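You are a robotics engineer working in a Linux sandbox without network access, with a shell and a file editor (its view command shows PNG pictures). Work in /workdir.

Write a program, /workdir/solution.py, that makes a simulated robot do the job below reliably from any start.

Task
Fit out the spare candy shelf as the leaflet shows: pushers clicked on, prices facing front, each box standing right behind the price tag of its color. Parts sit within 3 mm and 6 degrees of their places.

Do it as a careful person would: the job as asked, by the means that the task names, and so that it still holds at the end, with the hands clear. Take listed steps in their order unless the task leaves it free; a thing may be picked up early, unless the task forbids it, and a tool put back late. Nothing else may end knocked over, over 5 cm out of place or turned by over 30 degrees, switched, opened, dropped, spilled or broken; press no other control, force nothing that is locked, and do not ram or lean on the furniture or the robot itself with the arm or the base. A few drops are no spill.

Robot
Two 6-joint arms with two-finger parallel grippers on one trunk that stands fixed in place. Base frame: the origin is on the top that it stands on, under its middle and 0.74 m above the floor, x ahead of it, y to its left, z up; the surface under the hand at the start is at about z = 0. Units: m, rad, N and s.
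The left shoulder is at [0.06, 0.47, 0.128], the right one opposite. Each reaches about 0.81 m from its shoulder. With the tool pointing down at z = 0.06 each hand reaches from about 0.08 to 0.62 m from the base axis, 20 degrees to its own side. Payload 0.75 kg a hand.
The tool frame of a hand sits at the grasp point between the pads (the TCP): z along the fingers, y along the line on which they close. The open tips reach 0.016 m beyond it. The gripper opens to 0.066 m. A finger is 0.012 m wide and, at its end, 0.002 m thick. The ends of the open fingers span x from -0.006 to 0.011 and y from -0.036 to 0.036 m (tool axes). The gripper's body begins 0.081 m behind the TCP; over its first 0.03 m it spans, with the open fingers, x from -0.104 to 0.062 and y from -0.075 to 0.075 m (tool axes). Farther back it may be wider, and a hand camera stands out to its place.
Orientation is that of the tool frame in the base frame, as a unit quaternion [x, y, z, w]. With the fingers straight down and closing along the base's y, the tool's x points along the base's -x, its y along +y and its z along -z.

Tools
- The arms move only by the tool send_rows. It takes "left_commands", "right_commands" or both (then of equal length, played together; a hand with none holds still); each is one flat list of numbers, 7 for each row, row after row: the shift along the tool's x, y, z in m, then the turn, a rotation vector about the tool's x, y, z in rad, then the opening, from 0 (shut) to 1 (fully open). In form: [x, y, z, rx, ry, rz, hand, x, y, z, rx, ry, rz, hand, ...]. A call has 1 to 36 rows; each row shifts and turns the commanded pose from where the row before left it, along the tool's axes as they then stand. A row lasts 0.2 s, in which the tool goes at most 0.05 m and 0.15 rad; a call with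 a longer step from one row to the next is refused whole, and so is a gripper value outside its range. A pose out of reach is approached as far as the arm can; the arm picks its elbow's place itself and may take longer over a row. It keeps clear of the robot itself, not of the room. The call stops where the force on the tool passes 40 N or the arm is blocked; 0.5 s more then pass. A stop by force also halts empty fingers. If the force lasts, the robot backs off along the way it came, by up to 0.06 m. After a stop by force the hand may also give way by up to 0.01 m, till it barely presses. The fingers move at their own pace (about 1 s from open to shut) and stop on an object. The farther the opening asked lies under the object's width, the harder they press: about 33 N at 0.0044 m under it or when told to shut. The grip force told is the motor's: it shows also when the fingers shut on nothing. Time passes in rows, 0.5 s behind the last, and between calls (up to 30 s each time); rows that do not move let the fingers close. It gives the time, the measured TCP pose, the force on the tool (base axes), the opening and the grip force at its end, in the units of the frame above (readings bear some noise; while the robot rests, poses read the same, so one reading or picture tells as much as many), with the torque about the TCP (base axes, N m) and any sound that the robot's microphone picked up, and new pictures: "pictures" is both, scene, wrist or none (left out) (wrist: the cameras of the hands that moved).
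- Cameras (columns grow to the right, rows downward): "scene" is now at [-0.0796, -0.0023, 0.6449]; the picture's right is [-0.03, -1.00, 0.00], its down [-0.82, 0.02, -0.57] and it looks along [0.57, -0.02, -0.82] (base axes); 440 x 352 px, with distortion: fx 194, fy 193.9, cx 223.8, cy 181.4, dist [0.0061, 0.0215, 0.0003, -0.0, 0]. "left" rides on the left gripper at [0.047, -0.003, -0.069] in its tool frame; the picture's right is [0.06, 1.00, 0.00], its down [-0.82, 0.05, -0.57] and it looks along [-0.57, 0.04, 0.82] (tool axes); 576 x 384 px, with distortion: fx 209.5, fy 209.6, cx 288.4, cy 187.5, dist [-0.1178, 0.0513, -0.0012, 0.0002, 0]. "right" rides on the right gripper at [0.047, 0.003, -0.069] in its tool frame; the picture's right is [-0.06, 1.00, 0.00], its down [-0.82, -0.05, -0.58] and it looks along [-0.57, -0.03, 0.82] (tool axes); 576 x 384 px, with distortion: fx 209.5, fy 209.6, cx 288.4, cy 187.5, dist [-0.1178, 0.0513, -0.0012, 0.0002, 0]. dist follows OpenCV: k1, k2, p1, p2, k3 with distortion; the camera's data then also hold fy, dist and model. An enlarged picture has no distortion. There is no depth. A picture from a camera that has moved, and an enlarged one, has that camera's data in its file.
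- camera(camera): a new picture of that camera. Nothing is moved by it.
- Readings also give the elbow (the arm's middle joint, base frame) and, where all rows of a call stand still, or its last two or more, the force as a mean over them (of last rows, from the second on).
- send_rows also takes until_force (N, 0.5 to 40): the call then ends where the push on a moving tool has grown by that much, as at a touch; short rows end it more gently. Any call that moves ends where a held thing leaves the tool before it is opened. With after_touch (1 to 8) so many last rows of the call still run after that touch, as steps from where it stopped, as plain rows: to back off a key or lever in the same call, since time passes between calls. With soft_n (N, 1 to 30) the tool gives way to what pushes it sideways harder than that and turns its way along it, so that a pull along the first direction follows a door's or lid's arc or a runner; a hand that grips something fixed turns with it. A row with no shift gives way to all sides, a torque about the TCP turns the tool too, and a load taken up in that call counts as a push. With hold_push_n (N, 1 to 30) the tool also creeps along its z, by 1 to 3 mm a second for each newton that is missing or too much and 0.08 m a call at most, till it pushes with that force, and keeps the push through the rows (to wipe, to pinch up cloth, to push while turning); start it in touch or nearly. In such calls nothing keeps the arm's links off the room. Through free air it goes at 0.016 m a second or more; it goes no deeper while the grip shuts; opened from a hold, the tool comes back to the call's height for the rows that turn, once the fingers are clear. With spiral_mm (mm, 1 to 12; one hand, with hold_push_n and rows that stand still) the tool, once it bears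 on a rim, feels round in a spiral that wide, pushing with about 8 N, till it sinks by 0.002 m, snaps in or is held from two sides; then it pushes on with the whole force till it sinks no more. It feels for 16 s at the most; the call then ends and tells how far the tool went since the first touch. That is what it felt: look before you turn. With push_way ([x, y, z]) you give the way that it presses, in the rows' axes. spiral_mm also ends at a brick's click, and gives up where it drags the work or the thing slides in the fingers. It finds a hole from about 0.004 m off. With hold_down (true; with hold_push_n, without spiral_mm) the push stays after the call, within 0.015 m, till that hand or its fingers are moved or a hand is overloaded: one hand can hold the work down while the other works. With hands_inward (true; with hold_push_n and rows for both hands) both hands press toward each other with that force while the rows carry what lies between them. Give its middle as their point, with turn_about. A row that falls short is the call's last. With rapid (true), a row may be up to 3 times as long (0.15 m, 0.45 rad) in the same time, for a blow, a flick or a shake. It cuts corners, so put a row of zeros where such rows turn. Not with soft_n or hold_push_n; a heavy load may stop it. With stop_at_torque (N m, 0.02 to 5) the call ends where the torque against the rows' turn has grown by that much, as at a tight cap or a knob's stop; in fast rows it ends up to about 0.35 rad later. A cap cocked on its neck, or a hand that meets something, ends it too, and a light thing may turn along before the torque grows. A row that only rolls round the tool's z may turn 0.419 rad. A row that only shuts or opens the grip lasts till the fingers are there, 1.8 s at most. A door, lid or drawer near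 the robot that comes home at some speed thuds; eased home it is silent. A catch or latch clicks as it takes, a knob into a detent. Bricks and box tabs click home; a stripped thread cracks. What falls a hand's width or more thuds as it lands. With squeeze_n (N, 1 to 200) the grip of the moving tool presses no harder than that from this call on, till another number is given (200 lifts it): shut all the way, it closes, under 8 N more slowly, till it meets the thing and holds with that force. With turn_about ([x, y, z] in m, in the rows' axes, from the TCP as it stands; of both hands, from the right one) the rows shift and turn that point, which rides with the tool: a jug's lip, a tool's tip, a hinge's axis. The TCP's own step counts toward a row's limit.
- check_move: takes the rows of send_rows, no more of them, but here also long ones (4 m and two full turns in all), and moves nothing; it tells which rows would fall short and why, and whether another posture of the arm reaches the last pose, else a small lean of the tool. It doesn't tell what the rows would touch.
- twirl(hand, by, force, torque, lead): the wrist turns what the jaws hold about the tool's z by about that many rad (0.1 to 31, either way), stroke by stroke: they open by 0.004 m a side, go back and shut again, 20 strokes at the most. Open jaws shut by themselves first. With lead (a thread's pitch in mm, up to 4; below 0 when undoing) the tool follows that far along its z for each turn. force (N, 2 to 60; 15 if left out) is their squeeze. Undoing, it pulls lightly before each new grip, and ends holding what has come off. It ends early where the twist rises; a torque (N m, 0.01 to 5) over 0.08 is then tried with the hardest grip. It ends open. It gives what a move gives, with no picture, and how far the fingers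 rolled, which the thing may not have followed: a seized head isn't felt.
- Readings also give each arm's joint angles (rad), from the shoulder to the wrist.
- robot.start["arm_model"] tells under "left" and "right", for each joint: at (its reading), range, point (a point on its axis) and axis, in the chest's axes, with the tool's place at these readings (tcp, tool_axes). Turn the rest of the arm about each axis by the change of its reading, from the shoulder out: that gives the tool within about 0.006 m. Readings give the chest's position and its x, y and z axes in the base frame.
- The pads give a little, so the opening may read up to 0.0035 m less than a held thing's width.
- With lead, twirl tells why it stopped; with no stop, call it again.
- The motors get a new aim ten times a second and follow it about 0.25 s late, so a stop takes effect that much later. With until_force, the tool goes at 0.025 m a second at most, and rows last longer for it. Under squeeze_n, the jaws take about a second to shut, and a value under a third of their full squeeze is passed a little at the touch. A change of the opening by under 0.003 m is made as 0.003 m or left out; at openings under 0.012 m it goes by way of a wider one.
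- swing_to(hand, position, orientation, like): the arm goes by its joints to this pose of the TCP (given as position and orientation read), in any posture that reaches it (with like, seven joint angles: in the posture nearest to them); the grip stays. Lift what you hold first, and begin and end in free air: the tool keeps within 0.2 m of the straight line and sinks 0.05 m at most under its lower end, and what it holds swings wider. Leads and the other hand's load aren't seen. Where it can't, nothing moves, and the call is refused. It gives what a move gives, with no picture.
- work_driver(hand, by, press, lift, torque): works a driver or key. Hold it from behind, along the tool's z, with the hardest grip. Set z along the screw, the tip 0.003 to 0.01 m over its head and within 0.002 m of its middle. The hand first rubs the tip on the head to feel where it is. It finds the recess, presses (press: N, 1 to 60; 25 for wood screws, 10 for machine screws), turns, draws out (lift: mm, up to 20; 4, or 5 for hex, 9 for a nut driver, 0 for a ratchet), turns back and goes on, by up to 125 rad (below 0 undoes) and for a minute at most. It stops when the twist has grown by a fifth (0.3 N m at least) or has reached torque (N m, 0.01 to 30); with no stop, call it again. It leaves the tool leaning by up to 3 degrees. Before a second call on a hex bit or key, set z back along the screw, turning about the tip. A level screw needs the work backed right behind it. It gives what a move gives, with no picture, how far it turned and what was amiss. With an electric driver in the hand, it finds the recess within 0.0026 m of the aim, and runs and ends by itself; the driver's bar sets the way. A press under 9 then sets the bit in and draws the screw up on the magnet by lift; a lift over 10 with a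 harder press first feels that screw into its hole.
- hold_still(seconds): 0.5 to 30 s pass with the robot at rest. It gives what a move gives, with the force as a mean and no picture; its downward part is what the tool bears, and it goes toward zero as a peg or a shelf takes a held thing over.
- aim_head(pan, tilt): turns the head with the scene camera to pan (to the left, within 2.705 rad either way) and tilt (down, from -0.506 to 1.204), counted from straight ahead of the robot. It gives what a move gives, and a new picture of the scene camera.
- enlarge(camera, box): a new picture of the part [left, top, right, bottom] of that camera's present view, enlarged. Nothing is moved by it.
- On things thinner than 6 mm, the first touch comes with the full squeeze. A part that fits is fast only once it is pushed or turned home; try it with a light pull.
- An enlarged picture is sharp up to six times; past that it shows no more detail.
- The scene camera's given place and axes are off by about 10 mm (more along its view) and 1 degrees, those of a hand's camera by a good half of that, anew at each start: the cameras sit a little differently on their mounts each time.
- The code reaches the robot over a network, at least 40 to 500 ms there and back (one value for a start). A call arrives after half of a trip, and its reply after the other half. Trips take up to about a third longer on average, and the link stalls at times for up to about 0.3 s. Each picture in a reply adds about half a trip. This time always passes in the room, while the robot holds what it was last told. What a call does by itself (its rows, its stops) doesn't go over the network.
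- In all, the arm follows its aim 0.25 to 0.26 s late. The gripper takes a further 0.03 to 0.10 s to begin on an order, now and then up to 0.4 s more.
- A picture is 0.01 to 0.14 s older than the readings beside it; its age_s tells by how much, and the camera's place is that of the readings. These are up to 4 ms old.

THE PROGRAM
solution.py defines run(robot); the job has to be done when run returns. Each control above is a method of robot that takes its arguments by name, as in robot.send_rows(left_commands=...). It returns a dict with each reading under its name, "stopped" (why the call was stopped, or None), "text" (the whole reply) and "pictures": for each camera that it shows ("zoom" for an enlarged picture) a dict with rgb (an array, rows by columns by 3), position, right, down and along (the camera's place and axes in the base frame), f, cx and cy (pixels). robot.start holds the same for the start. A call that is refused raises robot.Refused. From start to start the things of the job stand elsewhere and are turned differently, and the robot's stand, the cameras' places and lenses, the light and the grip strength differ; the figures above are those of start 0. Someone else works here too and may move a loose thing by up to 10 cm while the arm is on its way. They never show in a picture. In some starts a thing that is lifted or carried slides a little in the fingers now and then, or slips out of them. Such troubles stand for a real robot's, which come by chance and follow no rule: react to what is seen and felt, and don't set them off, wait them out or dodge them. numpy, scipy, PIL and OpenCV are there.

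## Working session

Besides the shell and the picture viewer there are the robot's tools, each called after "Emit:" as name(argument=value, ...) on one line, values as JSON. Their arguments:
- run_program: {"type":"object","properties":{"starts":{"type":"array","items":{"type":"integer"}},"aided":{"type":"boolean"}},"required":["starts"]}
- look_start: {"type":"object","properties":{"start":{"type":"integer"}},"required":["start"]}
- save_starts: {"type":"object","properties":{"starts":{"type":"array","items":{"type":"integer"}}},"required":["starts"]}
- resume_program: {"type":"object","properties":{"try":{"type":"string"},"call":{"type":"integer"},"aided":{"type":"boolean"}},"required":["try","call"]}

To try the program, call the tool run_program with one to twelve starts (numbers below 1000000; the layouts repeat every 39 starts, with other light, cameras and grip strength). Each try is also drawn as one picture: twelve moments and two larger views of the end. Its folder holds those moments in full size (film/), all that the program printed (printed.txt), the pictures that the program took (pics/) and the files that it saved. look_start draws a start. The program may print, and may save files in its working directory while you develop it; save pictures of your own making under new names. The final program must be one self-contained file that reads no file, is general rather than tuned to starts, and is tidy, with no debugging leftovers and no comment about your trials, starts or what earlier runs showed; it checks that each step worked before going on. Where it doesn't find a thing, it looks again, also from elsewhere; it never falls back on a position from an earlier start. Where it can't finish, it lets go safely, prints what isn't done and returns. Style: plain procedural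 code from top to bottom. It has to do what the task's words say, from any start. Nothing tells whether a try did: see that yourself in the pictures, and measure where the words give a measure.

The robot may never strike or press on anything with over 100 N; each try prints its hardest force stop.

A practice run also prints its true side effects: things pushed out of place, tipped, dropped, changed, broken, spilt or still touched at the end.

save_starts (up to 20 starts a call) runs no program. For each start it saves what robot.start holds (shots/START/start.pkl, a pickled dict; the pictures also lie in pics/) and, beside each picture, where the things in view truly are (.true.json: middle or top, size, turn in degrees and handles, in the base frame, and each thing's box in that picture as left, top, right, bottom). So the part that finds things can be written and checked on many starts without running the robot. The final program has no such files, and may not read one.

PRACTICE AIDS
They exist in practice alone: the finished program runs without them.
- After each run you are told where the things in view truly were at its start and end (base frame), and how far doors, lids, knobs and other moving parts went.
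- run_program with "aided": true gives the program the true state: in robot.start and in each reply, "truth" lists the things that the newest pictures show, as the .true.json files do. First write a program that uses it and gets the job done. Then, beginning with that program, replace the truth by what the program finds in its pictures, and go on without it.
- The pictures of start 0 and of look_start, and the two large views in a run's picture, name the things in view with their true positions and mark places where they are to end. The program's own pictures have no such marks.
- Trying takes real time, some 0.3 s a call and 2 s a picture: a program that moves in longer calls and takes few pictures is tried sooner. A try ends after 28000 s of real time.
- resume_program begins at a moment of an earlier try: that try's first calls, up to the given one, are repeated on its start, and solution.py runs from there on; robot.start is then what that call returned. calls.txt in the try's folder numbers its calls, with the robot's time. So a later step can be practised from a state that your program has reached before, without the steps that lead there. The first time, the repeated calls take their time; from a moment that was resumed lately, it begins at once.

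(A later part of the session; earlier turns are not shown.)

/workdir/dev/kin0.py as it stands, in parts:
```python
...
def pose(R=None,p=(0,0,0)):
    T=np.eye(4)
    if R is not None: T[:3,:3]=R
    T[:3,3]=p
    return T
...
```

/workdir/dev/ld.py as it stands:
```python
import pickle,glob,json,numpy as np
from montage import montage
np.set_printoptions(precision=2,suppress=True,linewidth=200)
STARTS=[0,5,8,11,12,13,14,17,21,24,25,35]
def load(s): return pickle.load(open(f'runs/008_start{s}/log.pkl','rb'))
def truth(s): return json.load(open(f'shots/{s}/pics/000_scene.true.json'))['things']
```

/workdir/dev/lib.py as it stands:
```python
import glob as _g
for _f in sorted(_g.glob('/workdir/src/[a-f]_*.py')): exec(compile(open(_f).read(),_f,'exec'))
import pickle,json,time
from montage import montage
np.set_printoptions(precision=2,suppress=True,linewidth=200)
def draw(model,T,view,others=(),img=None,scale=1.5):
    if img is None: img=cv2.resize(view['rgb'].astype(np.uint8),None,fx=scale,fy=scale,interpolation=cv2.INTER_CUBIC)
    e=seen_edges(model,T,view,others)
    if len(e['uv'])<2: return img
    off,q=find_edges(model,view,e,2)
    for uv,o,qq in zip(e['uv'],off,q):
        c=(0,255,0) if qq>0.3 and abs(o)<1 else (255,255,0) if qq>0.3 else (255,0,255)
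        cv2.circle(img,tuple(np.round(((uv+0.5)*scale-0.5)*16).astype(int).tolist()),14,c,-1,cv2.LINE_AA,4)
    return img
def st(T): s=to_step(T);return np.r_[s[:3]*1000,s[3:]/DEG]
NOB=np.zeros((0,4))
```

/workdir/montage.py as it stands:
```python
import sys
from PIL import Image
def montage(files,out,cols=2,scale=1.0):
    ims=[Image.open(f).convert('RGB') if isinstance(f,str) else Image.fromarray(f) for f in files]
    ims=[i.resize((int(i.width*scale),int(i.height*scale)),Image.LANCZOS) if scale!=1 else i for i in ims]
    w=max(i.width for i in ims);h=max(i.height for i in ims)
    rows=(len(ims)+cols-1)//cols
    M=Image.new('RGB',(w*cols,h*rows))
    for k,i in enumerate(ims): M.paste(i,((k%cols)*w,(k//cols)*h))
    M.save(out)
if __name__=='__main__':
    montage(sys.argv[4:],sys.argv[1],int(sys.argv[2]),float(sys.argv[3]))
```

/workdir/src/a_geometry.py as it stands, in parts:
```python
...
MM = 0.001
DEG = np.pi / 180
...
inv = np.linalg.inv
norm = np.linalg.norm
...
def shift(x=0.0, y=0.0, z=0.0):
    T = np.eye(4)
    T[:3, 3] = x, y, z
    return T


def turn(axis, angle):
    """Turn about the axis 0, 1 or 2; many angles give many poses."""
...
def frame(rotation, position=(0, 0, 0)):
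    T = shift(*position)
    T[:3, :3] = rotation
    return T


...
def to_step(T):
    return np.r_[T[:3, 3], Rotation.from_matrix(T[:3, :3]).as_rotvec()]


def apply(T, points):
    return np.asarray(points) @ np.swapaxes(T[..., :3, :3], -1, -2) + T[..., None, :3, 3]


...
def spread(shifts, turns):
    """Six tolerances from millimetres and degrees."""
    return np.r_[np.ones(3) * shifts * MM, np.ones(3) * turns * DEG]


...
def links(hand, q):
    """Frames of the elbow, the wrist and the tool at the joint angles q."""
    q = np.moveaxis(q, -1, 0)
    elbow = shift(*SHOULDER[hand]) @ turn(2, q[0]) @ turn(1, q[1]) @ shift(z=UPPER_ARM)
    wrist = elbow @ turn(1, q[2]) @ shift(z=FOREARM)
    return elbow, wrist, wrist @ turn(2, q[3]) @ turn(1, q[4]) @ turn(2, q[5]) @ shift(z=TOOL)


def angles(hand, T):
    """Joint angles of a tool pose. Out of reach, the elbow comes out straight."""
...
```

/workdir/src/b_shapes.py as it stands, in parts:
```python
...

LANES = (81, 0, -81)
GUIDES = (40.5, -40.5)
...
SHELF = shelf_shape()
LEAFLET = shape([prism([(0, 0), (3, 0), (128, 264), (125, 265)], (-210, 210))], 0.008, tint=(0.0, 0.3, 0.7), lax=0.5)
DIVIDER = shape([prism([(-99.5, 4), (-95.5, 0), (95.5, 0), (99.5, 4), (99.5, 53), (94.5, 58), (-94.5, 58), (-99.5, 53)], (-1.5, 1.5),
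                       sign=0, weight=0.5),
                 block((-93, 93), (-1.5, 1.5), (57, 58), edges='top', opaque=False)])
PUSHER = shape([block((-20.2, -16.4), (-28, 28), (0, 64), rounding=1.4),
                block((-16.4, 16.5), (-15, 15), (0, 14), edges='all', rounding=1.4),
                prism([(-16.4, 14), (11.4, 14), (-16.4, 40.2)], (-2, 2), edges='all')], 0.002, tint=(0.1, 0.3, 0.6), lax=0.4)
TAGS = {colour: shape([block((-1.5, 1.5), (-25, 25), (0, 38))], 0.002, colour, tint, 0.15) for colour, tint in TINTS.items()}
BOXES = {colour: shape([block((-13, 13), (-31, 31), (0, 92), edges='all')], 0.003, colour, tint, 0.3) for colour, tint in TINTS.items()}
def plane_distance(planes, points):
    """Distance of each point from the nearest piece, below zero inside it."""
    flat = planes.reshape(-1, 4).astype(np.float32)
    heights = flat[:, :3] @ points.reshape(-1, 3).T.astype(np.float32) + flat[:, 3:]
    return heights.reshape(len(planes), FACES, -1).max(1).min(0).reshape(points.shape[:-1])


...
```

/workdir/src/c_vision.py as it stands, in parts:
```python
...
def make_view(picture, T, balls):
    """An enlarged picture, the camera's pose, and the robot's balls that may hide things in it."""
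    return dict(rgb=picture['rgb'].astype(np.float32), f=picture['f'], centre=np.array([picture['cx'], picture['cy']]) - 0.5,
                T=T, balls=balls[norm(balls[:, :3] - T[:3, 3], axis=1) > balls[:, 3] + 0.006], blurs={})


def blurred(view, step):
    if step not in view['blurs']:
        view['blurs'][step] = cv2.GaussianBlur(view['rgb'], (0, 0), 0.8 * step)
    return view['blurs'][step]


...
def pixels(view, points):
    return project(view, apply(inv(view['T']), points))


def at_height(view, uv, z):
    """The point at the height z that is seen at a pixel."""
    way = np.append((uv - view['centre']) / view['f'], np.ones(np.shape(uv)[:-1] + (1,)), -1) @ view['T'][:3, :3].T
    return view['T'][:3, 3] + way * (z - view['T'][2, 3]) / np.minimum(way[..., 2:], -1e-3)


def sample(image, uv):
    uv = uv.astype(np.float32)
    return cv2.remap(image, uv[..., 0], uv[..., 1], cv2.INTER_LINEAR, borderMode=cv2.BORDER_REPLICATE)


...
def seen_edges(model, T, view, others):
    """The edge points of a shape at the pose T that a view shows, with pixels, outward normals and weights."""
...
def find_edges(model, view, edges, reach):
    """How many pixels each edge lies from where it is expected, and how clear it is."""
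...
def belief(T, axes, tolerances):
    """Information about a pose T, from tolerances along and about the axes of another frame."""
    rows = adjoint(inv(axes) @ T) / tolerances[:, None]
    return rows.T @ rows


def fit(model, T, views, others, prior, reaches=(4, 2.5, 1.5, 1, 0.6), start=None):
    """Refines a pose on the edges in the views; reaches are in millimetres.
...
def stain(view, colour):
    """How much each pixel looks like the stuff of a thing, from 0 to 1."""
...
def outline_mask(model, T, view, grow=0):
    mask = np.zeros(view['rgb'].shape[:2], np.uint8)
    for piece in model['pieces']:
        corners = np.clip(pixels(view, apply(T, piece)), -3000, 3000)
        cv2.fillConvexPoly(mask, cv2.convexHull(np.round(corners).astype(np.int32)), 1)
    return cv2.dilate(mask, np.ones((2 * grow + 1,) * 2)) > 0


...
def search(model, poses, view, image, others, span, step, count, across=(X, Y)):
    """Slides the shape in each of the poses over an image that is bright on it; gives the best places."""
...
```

View /workdir/m1.png

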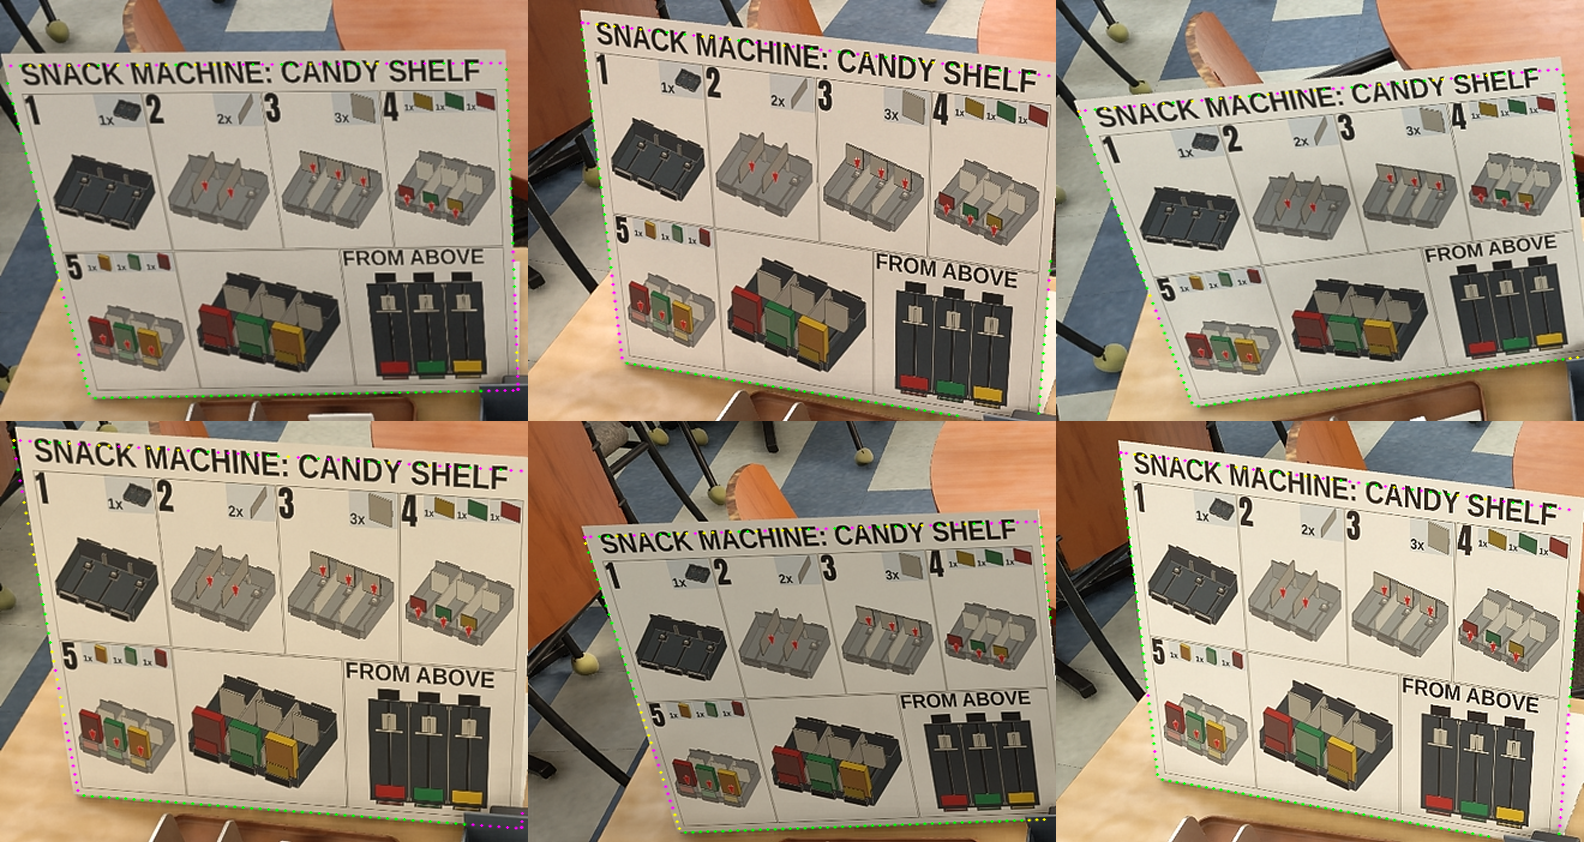

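```bash
cd /workdir && sed -i 's/(0, 0), (3, 0), (128, 264), (125, 265)/(0, 0), (3, 0), (156, 263.5), (153, 265)/' src/b_shapes.py && python3 - <<'E'
s=open('src/c_vision.py').read()
s+='''

def likeness(model, T, views, others):
    """How well the views bear out a shape at the pose T: its edges are there, with its colour inside them."""
    scores, weights = [0.0], [4.0]
    for view in views:
        edges = seen_edges(model, T, view, others)
        if len(edges['uv']) >= 6:
            scale = view['f'] * MM / norm(apply(T, [model['middle']])[0] - view['T'][:3, 3])
            offset, clear = find_edges(model, view, edges, max(2, 1.5 * scale))
            inside = edges['uv'] - edges['normal'] * np.clip(1.3 * scale, 1, 3)
            lining = np.where(edges['sign'], sample(stain(view, model['colour']), inside[None])[0], 1)
            scores += list(clear * np.exp(-(offset / max(1.2, 0.8 * scale)) ** 2) * (0.3 + 0.7 * lining))
            weights += list(edges['weight'])
    return np.average(scores, weights=weights)


def blob_guesses(model, rests, view, free, others):
    """Poses of a thing that suit the patches of its colour among the free pixels."""
    image = stain(view, model['colour']) * free
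    patch = cv2.morphologyEx((image > 0.5).astype(np.uint8), cv2.MORPH_CLOSE, np.ones((3, 3)))
    depth = cv2.distanceTransform(patch, cv2.DIST_L2, 3)
    size = norm(np.ptp(model['corners'], axis=0))
    guesses = []
    for _ in range(14):
        row, column = np.unravel_index(depth.argmax(), depth.shape)
        if depth[row, column] < 1.5:
            break
        uv = np.array([column, row], float)
        radius = 0.3 * size * view['f'] / norm(at_height(view, uv, 0.02) - view['T'][:3, 3])
        cv2.circle(depth, (int(column), int(row)), int(max(radius, depth[row, column])), 0, -1)
        for rest in rests:
            spot = at_height(view, uv, apply(rest, [model['middle']])[0, 2] + TRAY_FLOOR)
            poses = shift(*spot[:2], TRAY_FLOOR) @ turn(2, np.arange(0, 360 if model is PUSHER else 180, 9) * DEG) @ rest
            guesses += search(model, poses, view, 1.5 * stain(view, model['colour']), others, 0.4 * size, 0.0025, 3)
    return guesses


def line_guesses(model, rests, view, free):
    """Poses of a divider that put one of its long edges on a straight line in the picture."""
    lines = cv2.createLineSegmentDetector().detect(blurred(view, 1)[..., 2].astype(np.uint8))[0]
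    guesses = []
    for ends in [] if lines is None else lines.reshape(-1, 2, 2):
        for rest in rests if free[tuple(ends.mean(0)[::-1].astype(int))] else []:
            corners = apply(rest, model['corners'])
            a, b = at_height(view, ends, corners[:, 2].max() + TRAY_FLOOR)
            length = norm(b - a)
            if 0.08 < length < 0.23:
                line = shift(*(a + b)[:2] / 2, TRAY_FLOOR) @ turn(2, np.arctan2(*(b - a)[1::-1]))
                guesses += [line @ shift(x, y) @ rest for x in {0, 0.098 - length / 2, length / 2 - 0.098}
                            for y in (corners[:, 1].min(), corners[:, 1].max())]
    return guesses


def best_poses(model, guesses, views, others, tolerances):
    """The guesses that fit best, refined, as pairs of likeness and pose."""
    results = []
    for T in guesses:
        middle = shift(*apply(T, [model['middle']])[0])
        prior = belief(T, middle, tolerances)
        T = fit(model, T, views, others, prior, (6, 4, 2.5))[0]
        if likeness(model, T, views, others) > 0.2:
            T = fit(model, T, views, others, prior, (2.5, 1.5, 1))[0]
            results.append((likeness(model, T, views, others), T))
    return sorted(results, key=lambda result: -result[0])
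'''
open('src/c_vision.py','w').write(s)
s=open('src/b_shapes.py').read()
s=s.replace("LANES = (81","TRAY_FLOOR = 0.004\nLANES = (81")
open('src/b_shapes.py','w').write(s)
E
cat > dev/t11.py <<'E'
exec(open('dev/lib.py').read());exec(open('dev/ld.py').read())
import sys
SC=pickle.load(open('scene.pkl','rb'));ims=[]
def wp(model,T): return model['planes']@inv(T)
NAMES={'raisin box':BOXES['red'],'mint box':BOXES['green'],'fruit chew box':BOXES['yellow'],'red price tag':TAGS['red'],'green price tag':TAGS['green'],'yellow price tag':TAGS['yellow'],'lane pusher':PUSHER,'lane divider':DIVIDER}
for s in STARTS[int(sys.argv[1])::2]:
    L,start=load(s);p={x[0]:x[2] for x in L if x[1]=='scene'};S=SC[s]['S'];A=S@inv(SC[s]['St'])
    tr=truth(s);t0=time.time();out=[]
    for tag,names in (('rtray',list(NAMES)[:6]),('ltray',['lane divider']*2+['lane pusher']*3)):
        v=make_view(p[tag],SC[s]['cam'],NOB);known=[(SHELF,S),(LEAFLET,S@shift(.146,.3))];img=None
        for n in names:
            m=NAMES[n];others=np.concatenate([wp(*k) for k in known])
            free=~np.any([outline_mask(*k,v,2) for k in known],0)
            rests=m['rests'][:2 if m is PUSHER else 1]
            G=line_guesses(m,rests,v,free) if m is DIVIDER else blob_guesses(m,rests,v,free,others)
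            R=best_poses(m,G,[v],others,spread([15,15,1],[0.7,0.7,10]))
            R=[r for r in R if plane_distance(others,apply(r[1],m['points'])).min()>-0.003]
            if not R: out.append('NONE');continue
            sc,T=R[0];known.append((m,T))
            c=apply(T,[(m['corners'].min(0)+m['corners'].max(0))/2])[0]
            t=min([t for t in tr if t['name']==n],key=lambda t:norm(apply(A,[t['centre']])[0]-c))
            ya=np.arctan2(T[1,1],T[0,1])/DEG-to_step(A)[5]/DEG+(90 if m is DIVIDER else 0)*0
            if m is DIVIDER: ya=np.arctan2(T[1,1],T[0,1])/DEG-to_step(A)[5]/DEG
            alt=[r[0] for r in R if (norm(apply(r[1],[m['middle']])-apply(T,[m['middle']]))>0.005 or abs(r[1][:3,1]@T[:3,1])<0.98) and (m not in (PUSHER,DIVIDER) if False else True) and norm(apply(r[1],[m['middle']])-apply(T,[m['middle']]))<(0.035 if n[:4]=='lane' else 9)]
            out.append('%.2f/%.2f %.0f,%.0f'%(sc,max(alt+[0]),norm(apply(A,[t['centre']])[0]-c)*1000,(ya-t['yaw']+90)%180-90))
        for m,T in known[2:]: img=draw(m,T,v,np.concatenate([wp(*k) for k in known if k[1] is not T]),img,1.2)
        ims.append(img)
    print(s,' | '.join(out),'%.0fs'%(time.time()-t0),flush=True)
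montage(ims,f'm{1+int(sys.argv[1])}.png',4,0.85)
E
OMP_NUM_THREADS=1 python3 dev/t11.py 0 & OMP_NUM_THREADS=1 python3 dev/t11.py 1; wait
```

```text
5 0.72/0.36 3,1 | 0.66/0.21 3,1 | 0.76/0.00 4,1 | 0.64/0.46 1,1 | 0.77/0.00 3,1 | 0.81/0.00 2,1 | 0.84/0.75 4,0 | 0.81/0.00 4,0 | 0.85/0.29 3,0 | 0.77/0.29 3,-0 | 0.74/0.26 2,0 16s
0 0.63/0.42 1,0 | 0.70/0.44 2,1 | 0.85/0.21 2,-0 | 0.71/0.37 0,2 | 0.81/0.00 1,1 | 0.84/0.32 0,1 | 0.79/0.74 2,0 | 0.75/0.73 2,0 | 0.79/0.35 1,0 | 0.72/0.30 1,0 | 0.62/0.35 1,0 16s
11 0.80/0.22 1,-0 | 0.70/0.35 1,1 | 0.82/0.35 1,0 | 0.71/0.35 1,1 | 0.84/0.00 0,1 | 0.82/0.00 0,0 | 0.76/0.71 1,1 | 0.72/0.65 1,1 | 0.74/0.40 1,-0 | 0.72/0.39 1,0 | 0.67/0.41 2,0 17s
8 0.77/0.54 2,-0 | 0.67/0.41 2,0 | 0.85/0.00 2,0 | 0.69/0.41 3,3 | 0.80/0.00 1,1 | 0.80/0.37 2,1 | 0.79/0.72 2,0 | 0.72/0.69 0,-0 | 0.72/0.43 1,-0 | 0.63/0.45 2,-0 | 0.58/0.34 2,-1 17s
13 0.76/0.22 2,-0 | 0.61/0.53 2,0 | 0.82/0.38 2,0 | 0.79/0.00 2,-0 | 0.73/0.00 1,-0 | 0.84/0.41 1,-0 | 0.79/0.72 2,-0 | 0.79/0.72 2,0 | 0.83/0.31 2,-0 | 0.75/0.48 3,-0 | 0.75/0.30 2,-0 15s
12 0.74/0.46 1,-1 | 0.68/0.23 2,1 | 0.81/0.22 2,0 | 0.67/0.00 1,0 | 0.82/0.00 1,0 | 0.83/0.00 1,0 | 0.82/0.00 1,-0 | 0.76/0.00 2,-0 | 0.84/0.31 3,-0 | 0.78/0.45 3,-1 | 0.69/0.41 3,-1 16s
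17 0.70/0.37 2,1 | 0.59/0.34 3,1 | 0.74/0.28 3,0 | 0.71/0.00 1,1 | 0.75/0.00 2,1 | 0.83/0.00 2,1 | 0.82/0.00 2,0 | 0.81/0.81 2,0 | 0.74/0.30 1,1 | 0.71/0.43 1,0 | 0.68/0.41 1,0 16s
14 0.59/0.44 2,-0 | 0.62/0.48 2,1 | 0.84/0.47 2,0 | 0.72/0.00 2,2 | 0.83/0.00 2,1 | 0.85/0.41 1,1 | 0.77/0.75 1,0 | 0.77/0.00 0,0 | 0.77/0.29 1,1 | 0.73/0.38 1,0 | 0.69/0.41 1,1 16s
24 0.61/0.24 3,2 | 0.76/0.50 491,-75 | 0.61/0.26 4,2 | 0.69/0.47 2,2 | 0.60/0.55 3,1 | 0.78/0.00 3,1 | 0.82/0.72 2,1 | 0.82/0.38 3,1 | 0.78/0.34 2,1 | 0.76/0.28 1,2 | 0.63/0.44 1,1 16s
21 0.54/0.28 3,-0 | 0.56/0.32 3,-1 | 0.79/0.22 3,-0 | 0.73/0.49 3,0 | 0.82/0.59 1,-0 | 0.85/0.00 2,-0 | 0.88/0.76 3,-0 | 0.82/0.74 3,-1 | 0.73/0.25 2,-1 | 0.68/0.00 2,-1 | 0.68/0.00 2,-1 16s
35 0.72/0.31 2,1 | 0.74/0.59 455,82 | 0.70/0.00 2,0 | 0.68/0.00 1,1 | 0.77/0.60 2,0 | 0.76/0.00 2,1 | 0.76/0.00 2,-0 | 0.75/0.00 1,-0 | 0.84/0.64 1,0 | 0.71/0.38 1,0 | 0.70/0.39 1,-0 17s
25 0.68/0.54 1,1 | 0.70/0.23 2,-0 | 0.81/0.21 1,1 | 0.73/0.44 0,1 | 0.83/0.00 1,1 | 0.80/0.00 1,1 | 0.78/0.72 1,1 | 0.70/0.66 1,1 | 0.85/0.39 1,1 | 0.83/0.00 1,1 | 0.89/0.00 1,1 17s
```

View /workdir/m2.png

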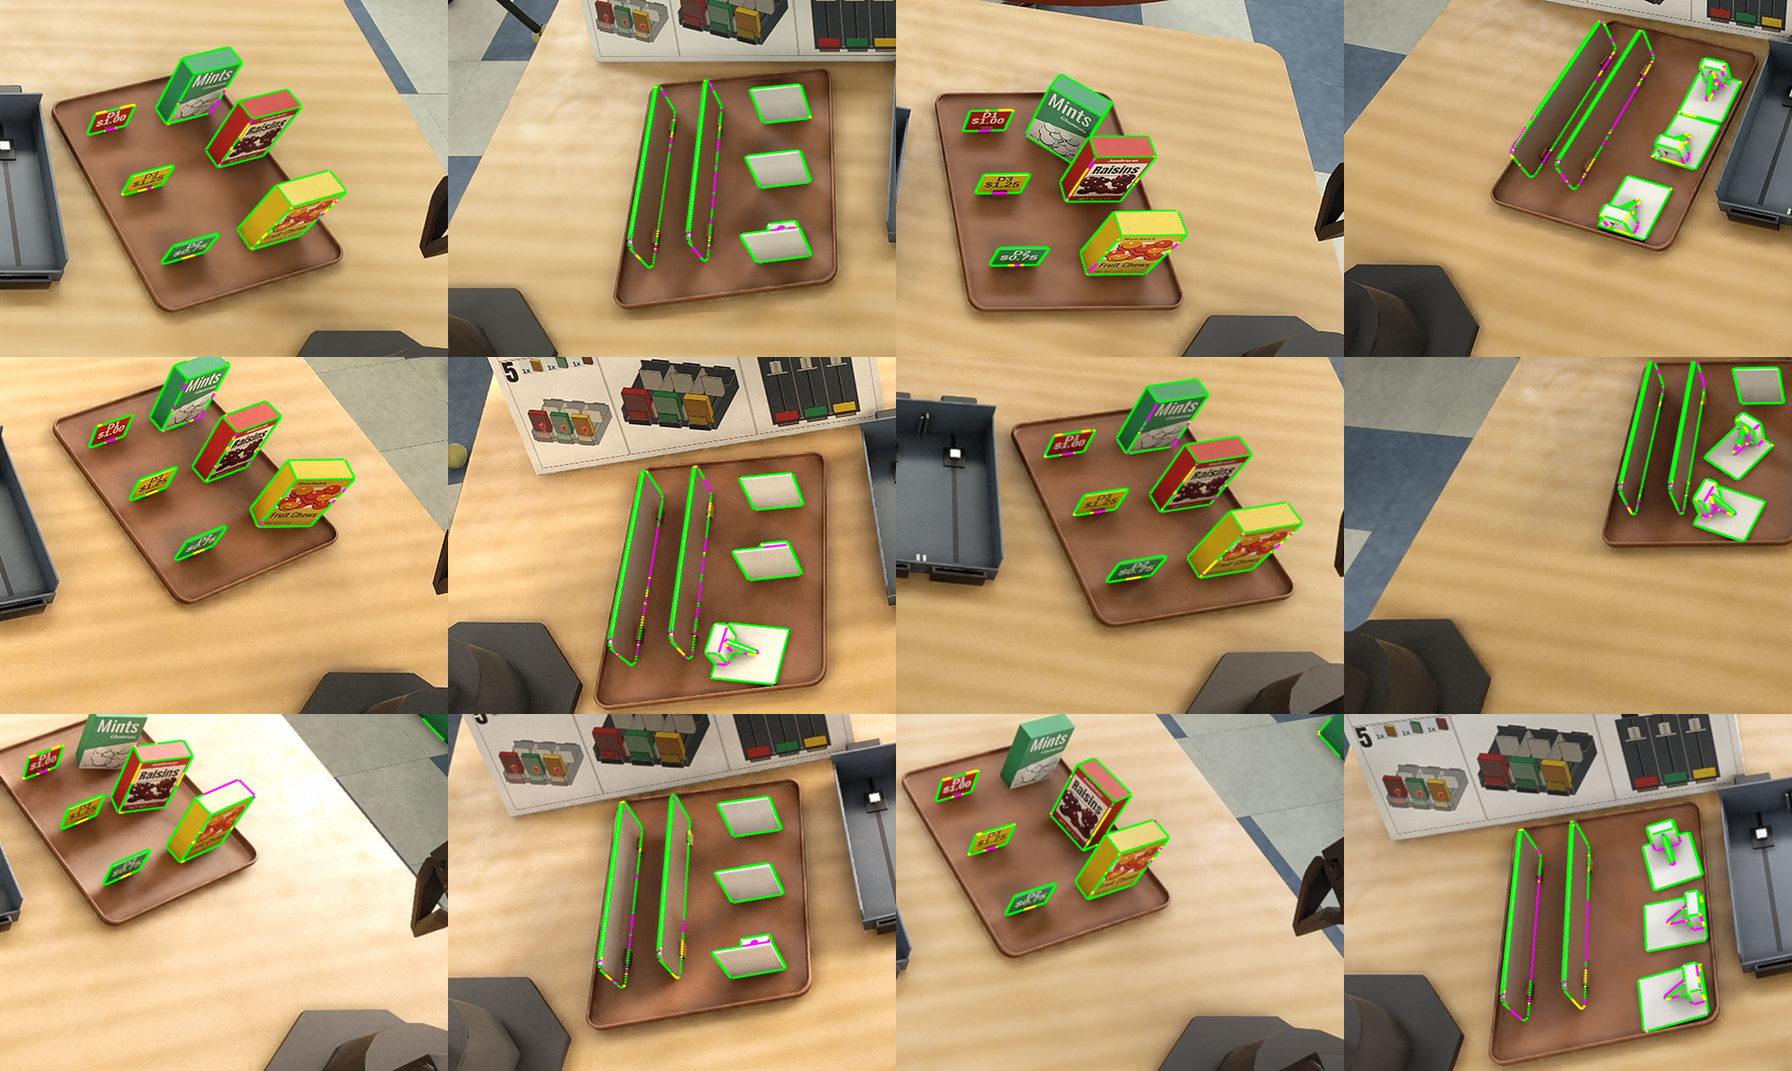

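```bash
cd /workdir && cat > /tmp/a.py <<'E'
exec(open('dev/lib.py').read());exec(open('dev/ld.py').read())
L,start=load(0)
r=[x[3] for x in L if x[0]=='cal'][0]
print({k:(v if k not in('pictures','text','truth') else '..') for k,v in r.items()});print(r['text'][:1500])
print({k:v for k,v in start['pictures']['scene'].items() if k!='rgb'}, list(start))
for x in L:
    if x[1]=='scene' and x[0]!='full': print(x[0],x[3],x[2]['f'],x[2]['cx'],x[2]['cy'])
E
python3 /tmp/a.py; cat runs/007_start0/printed.txt | cut -c1-400 | head -40
```

```text
{'stopped': None, 'text': '..', 'clock': 16.9, 'left_position': [0.311, 0.0237, 0.2071], 'left_orientation': [0.499, 0.857, -0.061, 0.11], 'left_wrist_force': [-4.5, 8.1, -3.5], 'left_mean force': [-4.1, 7.35, -3.37], 'left_torque': [0.08, 0.07, -0.12], 'left_grip_width': 0.066, 'left_gripper_force': 0.0, 'left_joint angles': [1.061, 0.365, 0.0, 1.162, -0.005, 1.363, 0.003], 'left_elbow': [0.139, 0.3279, 0.387], 'right_position': [0.1665, -0.4679, 0.1885], 'right_orientation': [0.001, 0.999, 0.005, 0.052], 'right_wrist_force': [1.8, 2.2, 2.9], 'right_mean force': [1.67, 2.44, 2.93], 'right_torque': [-0.05, 0.07, -0.06], 'right_grip_width': 0.066, 'right_gripper_force': 0.1, 'right_joint angles': [0.002, -0.958, 0.0, 2.402, 0.01, 1.595, 0.003], 'right_elbow': [-0.1508, -0.4699, 0.349], "left joints allow a turn about the tool's z of": [2.967, -2.967], 'chest position': [-0.0001, -0.0002, 0.1281], 'chest axes': [[1.0, 0.0, 0.0], [0.0, 1.0, 0.0], [0.0, 0.0, 1.0]], 'head pan, tilt': [0.0, 0.949], 'truth': '..', 'pictures': '..'}
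clock: 16.9
left_position: [0.311, 0.0237, 0.2071]
left_orientation: [0.499, 0.857, -0.061, 0.11]
left_wrist_force: [-4.5, 8.1, -3.5]
left_mean force: [-4.1, 7.35, -3.37]
left_torque: [0.08, 0.07, -0.12]
left_grip_width: 0.066
left_gripper_force: 0.0
left_joint angles: [1.061, 0.365, 0.0, 1.162, -0.005, 1.363, 0.003]
left_elbow: [0.139, 0.3279, 0.387]
right_position: [0.1665, -0.4679, 0.1885]
right_orientation: [0.001, 0.999, 0.005, 0.052]
right_wrist_force: [1.8, 2.2, 2.9]
right_mean force: [1.67, 2.44, 2.93]
right_torque: [-0.05, 0.07, -0.06]
right_grip_width: 0.066
right_gripper_force: 0.1
right_joint angles: [0.002, -0.958, 0.0, 2.402, 0.01, 1.595, 0.003]
right_elbow: [-0.1508, -0.4699, 0.349]
left joints allow a turn about the tool's z of: [2.967, -2.967]
chest position: [-0.0001, -0.0002, 0.1281]
chest axes: [[1.0, 0.0, 0.0], [0.0, 1.0, 0.0], [0.0, 0.0, 1.0]]
head pan, tilt: [0.0, 0.949]
{'position': array([-0.08, -0.  ,  0.64]), 'right': array([-0.03, -1.  ,  0.  ]), 'down': array([-0.82,  0.02, -0.57]), 'along': array([ 0.57, -0.02, -0.82]), 'f': 194.0, 'cx': 223.8, 'cy': 181.4, 'fy': 193.9, 'dist': array([ 0.01,  0.02,  0.  , -0.  ,  0.  ]), 'model': 'radial', 'age_s': 0.039} ['stopped', 'text', 'clock', 'left_position', 'left_orientation', 'left_wrist_force', 'left_torque', 'left_grip_width', 'left_gripper_force', 'left_joint angles', 'left_elbow', 'right_position', 'right_orientation', 'right_wrist_force', 'right_torque', 'right_grip_width', 'right_gripper_force', 'right_joint angles', 'right_elbow', 'chest position', 'chest axes', 'head pan, tilt', 'truth', 'pictures', 'arm_model']
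mid [152.85 151.93 306.97 252.56] 555.1 202.4 115.7
shelf [200.25 151.56 278.29 215.85] 1060.1 135.3 162.8
ltray [ 73.31 152.1  201.5  259.06] 636.2 500.4 96.0
rtray [256.14 142.27 385.27 246.27] 654.7 -103.2 131.8
leaflet [ 94.87  83.71 212.89 151.96] 728.8 480.6 413.3
boxes [311.48 145.87 356.63 210.03] 1064.2 -381.7 194.2
[[ 0.0013 -0.9318  0.363  -0.0986]
 [-1.     -0.0012  0.0005  0.0001]
 [-0.     -0.363  -0.9318  0.6281]
 [ 0.      0.      0.      1.    ]]
0 True [1.3855 0.2321 2.1424 2.8887 0.8199 2.9447] [ 0.1221 -0.0597  0.1902]
1 True [1.3855 0.2321 2.1424 2.8887 0.8199 2.9447] [ 0.1221 -0.0597  0.1902]
2 True [1.3855 0.2321 2.1424 2.8887 0.8199 1.3739] [ 0.1221 -0.0597  0.1902]
3 True [ 1.3855  0.2321  2.1424  2.8887  0.8199 -1.7677] [ 0.1221 -0.0597  0.1902]
4 True [ 1.3855  0.2321  2.1424  2.8887  0.8199 -0.1969] [ 0.1221 -0.0597  0.1902]
5 True [ 1.3855  0.2321  2.1424  2.8887  0.8199 -0.1969] [ 0.1221 -0.0597  0.1902]
down cmd [ 170. -160.   48.] pos [ 172.1 -159.8   52.3] F [-0.35, 0.88, 2.67] dq [ 1.3114 11.1092  2.5961  9.0658 -4.7162 -3.8843] None 62.7
down cmd [ 170. -160.   46.] pos [ 172.4 -159.2   49.8] F [-0.42, 0.53, 2.41] dq [ 1.5585  8.3062  4.3215  9.114  -3.6371 -3.7234] None 64.1
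down cmd [ 170. -160.   44.] pos [ 172.5 -158.5   48.1] F [0.42, 1.08, 2.71] dq [ 1.1307  7.0322  7.2869  9.1523 -5.3319 -4.2115] None 65.5
down cmd [ 170. -160.   42.] pos [ 172.7 -158.1   46.4] F [-0.09, 0.73, 2.73] dq [ 1.295   6.4834  9.2988  9.1862 -6.794  -4.1065] None 67.0
down cmd [ 170. -160.   40.] pos [ 172.6 -158.5   44.9] F [-0.34, 0.83, 2.81] dq [ 1.4166  8.7571  8.3154  9.2221 -8.0836 -4.047 ] None 68.4
down cmd [ 170. -160.   38.] pos [ 172.5 -158.4   42.7] F [-0.5, 0.49, 2.54] dq [ 1.0288  8.2824  8.176   9.2777 -7.4728 -4.5228] None 69.8
down cmd [ 170. -160.   36.] pos [ 173.  -157.2   39.9] F [0.07, 0.36, 2.16] dq [ 1.2362  3.1126 11.9984  9.3329 -6.1241 -4.4091] None 71.2
down cmd [ 170. -160.   34.] pos [ 173.3 -156.8   38.6] F [0.22, 0.91, 2.48] dq [ 1.6841  3.3668 14.6401  9.3557 -9.0169 -4.0039] None 72.6
down cmd [ 170. -160.   32.] pos [ 172.8 -157.8   36.4] F [0.09, 0.85, 2.87] dq [ 1.2754  6.12   10.0429  9.4235 -7.1763 -4.5181] None 74.0
down cmd [ 170. -160.   30.] pos [ 173.  -157.3   35.2] F [0.16, 0.7, 2.61] dq [  1.3377   6.4612  13.0021   9.4486 -10.4764  -4.4971] None 75.4
down cmd [ 170. -160.   28.] pos [ 173.2 -156.7   34. ] F [0.13, 1.11, 2.56] dq [  1.2984   6.5787  16.2984   9.4743 -13.8907  -4.5772] None 76.8
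down cmd [ 170. -160.   26.] pos [ 173.1 -157.1   31.4] F [0.08, 1.17, 2.59] dq [ 0.6864  7.9202 11.9069 11.1453 -8.2992 -6.322 ] None 78.3
down cmd [ 170. -160.   24.] pos [ 173.3 -156.7   29.5] F [0.32, 0.85, 2.37] dq [ 0.8509  7.0634 13.6159 11.1972 -9.1504 -6.2415] None 79.7
down cmd [ 170. -160.   22.] pos [ 173.1 -156.9   27. ] F [0.14, 0.61, 2.61] dq [ 0.0794  5.77   13.3931 12.1419 -9.531  -7.6799] None 81.1
down cmd [ 170. -160.   20.] pos [ 173.1 -156.6   24.2] F [0.13, 0.36, 2.54] dq [ 0.9183  3.0017 13.9954  9.7279 -8.0075 -3.3624] None 82.5
down cmd [ 170. -160.   18.] pos [ 173.3 -156.2   22.7] F [0.66, 0.66, 2.81] dq [  1.082    3.0627  16.172    9.7636 -10.2441  -3.2553] None 83.9
down cmd [ 170. -160.   16.] pos [ 172.7 -157.    20.2] F [0.54, 1.23, 2.64] dq [-0.5489  5.9225  9.8728 11.5129 -4.2719 -6.1214] None 85.3
down cmd [ 170. -160.   14.] pos [ 172.7 -157.9   18.1] F [0.6, 0.71, 2.48] dq [-0.0494  7.039   7.8672 12.4764 -5.2777 -8.3182] None 86.8
down cmd [ 170. -160.   12.] pos [ 172.6 -157.5   16.8] F [0.1, 1.22, 2.89] dq [ 0.4003  7.5172 10.3476  9.971  -8.8879 -6.2336] None 88.2
down cmd [ 170. -160.   10.] pos [ 172.7 -158.    16. ] F [-1.67, -1.17, 7.07] dq [  1.1933  11.5805   9.7774   9.9905 -12.3751  -5.4777] None 89.6
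down cmd [ 170. -160.    8.] pos [ 172.7 -158.    16. ] F [-2.47, -2.37, 12.03] dq [  1.1933  16.3947  11.6768   9.9905 -19.0888  -5.4777] None 91.0
down cmd [ 170. -160.    6.] pos [ 172.6 -158.    16. ] F [-3.18, -6.29, 18.77] dq [  0.9078  21.3352  13.4012   9.9943 -25.7557  -5.7661] None 92.4
down cmd [ 170. -160.    4.] pos [ 172.6 -158.    16. ] F [-4.09, -7.52, 22.96] dq [  0.9078  26.2255  15.2093   9.9943 -32.4542  -5.7661] None 93.8
lat cmd [ 172. -160.    4.] pos [ 172.6 -158.    16. ] F [-4.54, -7.03, 23.14] dq [ -4.8107  27.9384  12.5964   9.9943 -31.5542 -11.4845] None 95.2
lat cmd [ 174. -160.    4.] pos [ 172.6 -158.    15.9] F [-6.87, -9.8, 24.43] dq [-10.0858  30.433    8.3703   9.0766 -27.9179 -12.1588] None 96.7
lat cmd [ 176. -160.    4.] pos [ 172.6 -158.1   15.9] F [-8.1, -12.69, 25.7] dq [-14.0952  33.0808   4.3734   5.5829 -25.3377 -11.8349] None 98.1
lat cmd [ 178. -160.    4.] pos [ 172.6 -158.1   15.9] F [-9.61, -14.0, 26.03] dq [-20.1485  33.8988   3.0781   6.4817 -26.7409 -16.4835] None 99.5
lat cmd [ 176. -160.    4.] pos [ 172.6 -158.1   15.9] F [-8.27, -12.23, 24.54] dq [-14.5014  32.1056   5.8233   6.4817 -27.693  -10.8363] None 100.9
lat cmd [ 174. -160.    4.] pos [ 172.7 -158.1   15.9] F [-6.76, -10.71, 25.51] dq [ -8.5445  30.2506   8.6546   6.4775 -28.6679  -4.8765] None 102.3
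lat cmd [ 172. -160.    4.] pos [ 172.7 -158.1   15.9] F [-4.86, -8.92, 25.32] dq [ -1.7277  28.1549  11.8478   3.9582 -30.446   -2.3733] None 103.8
```

```bash
cd /workdir && sed -n 1,200p dev/e3.py | head -60; ls runs/007_start0 runs/007_start4
```

```text
import time
def run(robot):
    t0=time.time()
    init(robot)
    jmove(robot,'left',pose(DOWN,(0.2,0.35,0.3)))
    jmove(robot,'right',pose(DOWN,(0.2,-0.4,0.3)))
    r=robot.aim_head(pan=0.0,tilt=1.2);LOG.append(('pic','head','scene',None,strip(r)))
    C=campose(r['pictures']['scene']);print(C)
    # gripper side-on to the scene camera
    ax=C[:3,2];ctr=C[:3,3]+ax*0.47
    z=-C[:3,0]*-1
    for k,(x,g) in enumerate(((C[:3,2],1.0),(C[:3,2],0.0),(-C[:3,1],0.0),(C[:3,1],1.0),(-C[:3,2],1.0),(-C[:3,2],0.4))):
        R=np.c_[x,np.cross(z,x),z];T=pose(R,ctr+z*0.06+[0.05,0,0])
        print(k,ok('left',T),ik('left',T),T[:3,3])
        if not ok('left',T): continue
        jmove(robot,'left',T,g=g,pad=6,tag='side%d'%k)
        shot(robot,'scene','side%d'%k,[[140,110,290,230],[205,130,278,188]])
        shot(robot,'left','own%d'%k,[])
    jmove(robot,'left',pose(DOWN,(0.2,0.35,0.3)),g=1.0)
    # stiffness on the table
    T=pose(DOWN,(0.17,-0.16,0.05))
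    jmove(robot,'right',up(T,0.1),g=0.0);r=move(robot,'right',T,pad=4)
    def show(tag,r): print(tag,'cmd',CMD['right'][:3,3]*1000,'pos',np.array(r['right_position'])*1000,'F',r.get('right_mean force',r['right_wrist_force']),'dq',(ik('right',CMD['right'])-ik('right',reading(r,'right')))*1000,r['stopped'],r['clock'])
    F0=r['right_mean force'][2]
    for k in range(30):
        r=move(robot,'right',up(CMD['right'],-0.002));show('down',r)
        if r['right_mean force'][2]>22: break
    for ax in(0,1):
        for d in (2,2,2,2,-2,-2,-2,-2):
            v=np.zeros(3);v[ax]=d*0.001
            r=move(robot,'right',pose(None,v)@CMD['right']);show('lat',r)
    for k in range(8):
        r=move(robot,'right',up(CMD['right'],0.002));show('up',r)
    r=move(robot,'right',T,pad=4);show('top',r)
    r=robot.send_rows(right_commands=[0,0,0.01,0,0,0,0]*6,until_force=5);show('until',r);print(r['text'])
    r=robot.send_rows(right_commands=[0,0,0,0,0,0,0]*3);show('still',r)
    r=robot.send_rows(right_commands=[0,0,-0.01,0,0,0,0]*2+[0]*21);show('back20',r)
    r=robot.swing_to(hand='right',position=[0.17,-0.16,0.1],orientation=[0,1,0,0]);CMD['right']=pose(DOWN,(0.17,-0.16,0.1));show('swing',r);print(r['text'])
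    r=move(robot,'right',up(CMD['right'],-0.05),pad=4);show('after',r)
    r=robot.send_rows(right_commands=[0,0,0.01,0,0,0,0]*6,until_force=3);show('until',r)
    r=robot.send_rows(right_commands=[0]*70,hold_push_n=5);show('hold5',r);print(r['text'])
    r=robot.send_rows(right_commands=[0,0,0,0,0,0,0]*3);show('still',r)
    r=robot.send_rows(right_commands=[0]*70,hold_push_n=8,spiral_mm=3);show('spiral',r);print(r['text'])
    r=robot.send_rows(right_commands=[0,0,0,0,0,0,0]*3);show('still',r)
    r=robot.send_rows(right_commands=[0,0,-0.01,0,0,0,0]*3+[0]*21);show('back30',r)
    pickle.dump(LOG,open('log.pkl','wb'))
    print('wall',time.time()-t0,time.time())
runs/007_start0:
calls.txt
film
film.png
log.pkl
pics
printed.txt
solution.py

runs/007_start4:
calls.txt
film
film.png
log.pkl
pics
printed.txt
solution.py
```

```bash
cd /workdir && cat > /tmp/a.py <<'E'
exec(open('dev/lib.py').read())
def jac(h,q):
    T=links(h,q+np.r_[np.zeros((1,6)),np.eye(6)*1e-5])[2];D=inv(T[0])@T[1:]
    return np.c_[D[:,:3,3],D[:,2,1],D[:,0,2],D[:,1,0]].T/1e-5
for run in ('007_start0','007_start4','006_start0'):
    L=pickle.load(open(f'runs/{run}/log.pkl','rb'));A=[];B=[]
    for x in L:
        if x[0]!='move' or x[2]!='right': continue
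        r=x[4];T=frame(Rotation.from_quat(r['right_orientation']).as_matrix(),r['right_position'])
        q=angles('right',T);lag=angles('right',x[3])-q
        if abs(lag).max()>0.05: continue
        F=np.array(r.get('right_mean force',r['right_wrist_force']));M=np.array(r['right_torque'])
        tau=-jac('right',q).T@np.r_[F@T[:3,:3],M@T[:3,:3]]
        A.append(lag);B.append(tau)
        if len(A)>=(45 if run[2]=='7' else 150): break
    A=np.array(A);B=np.array(B)
    print(run,len(A))
    for j in range(6):
        p=np.polyfit(A[:,j],B[:,j],1);print(j,p,'res',np.std(np.polyval(p,A[:,j])-B[:,j]).round(2),'range',A[:,j].min().round(4),A[:,j].max().round(4))
E
python3 /tmp/a.py
```

```text
007_start0 45
0 [55.08 -0.18] res 0.2 range -0.0201 0.0089
1 [238.58  -0.51] res 1.18 range 0.003 0.0393
2 [118.5   -0.22] res 0.65 range -0.0051 0.0163
3 [32.23 -0.42] res 0.16 range -0.0029 0.0126
4 [111.04   0.8 ] res 0.6 range -0.0402 0.002
5 [5.55 0.02] res 0.05 range -0.0165 0.0059
007_start4 45
0 [46.43 -0.13] res 0.25 range -0.0187 0.0066
1 [243.98  -0.  ] res 1.13 range -0.0017 0.0377
2 [208.88  -0.84] res 0.45 range -0.0024 0.0183
3 [33.17 -0.57] res 0.15 range -0.0035 0.0168
4 [93.77  0.58] res 0.52 range -0.0383 0.0091
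5 [13.9   0.11] res 0.06 range -0.0191 0.007
006_start0 150
0 [46.78  0.01] res 0.26 range -0.0079 0.0095
1 [-4.42 -0.31] res 0.78 range -0.0346 0.0074
2 [167.75  -0.65] res 1.1 range -0.015 0.0225
3 [0.53 0.02] res 0.12 range -0.0027 0.0126
4 [-14.2   -0.05] res 1.14 range -0.0139 0.0064
5 [8.35 0.03] res 0.03 range -0.0109 0.0049
```

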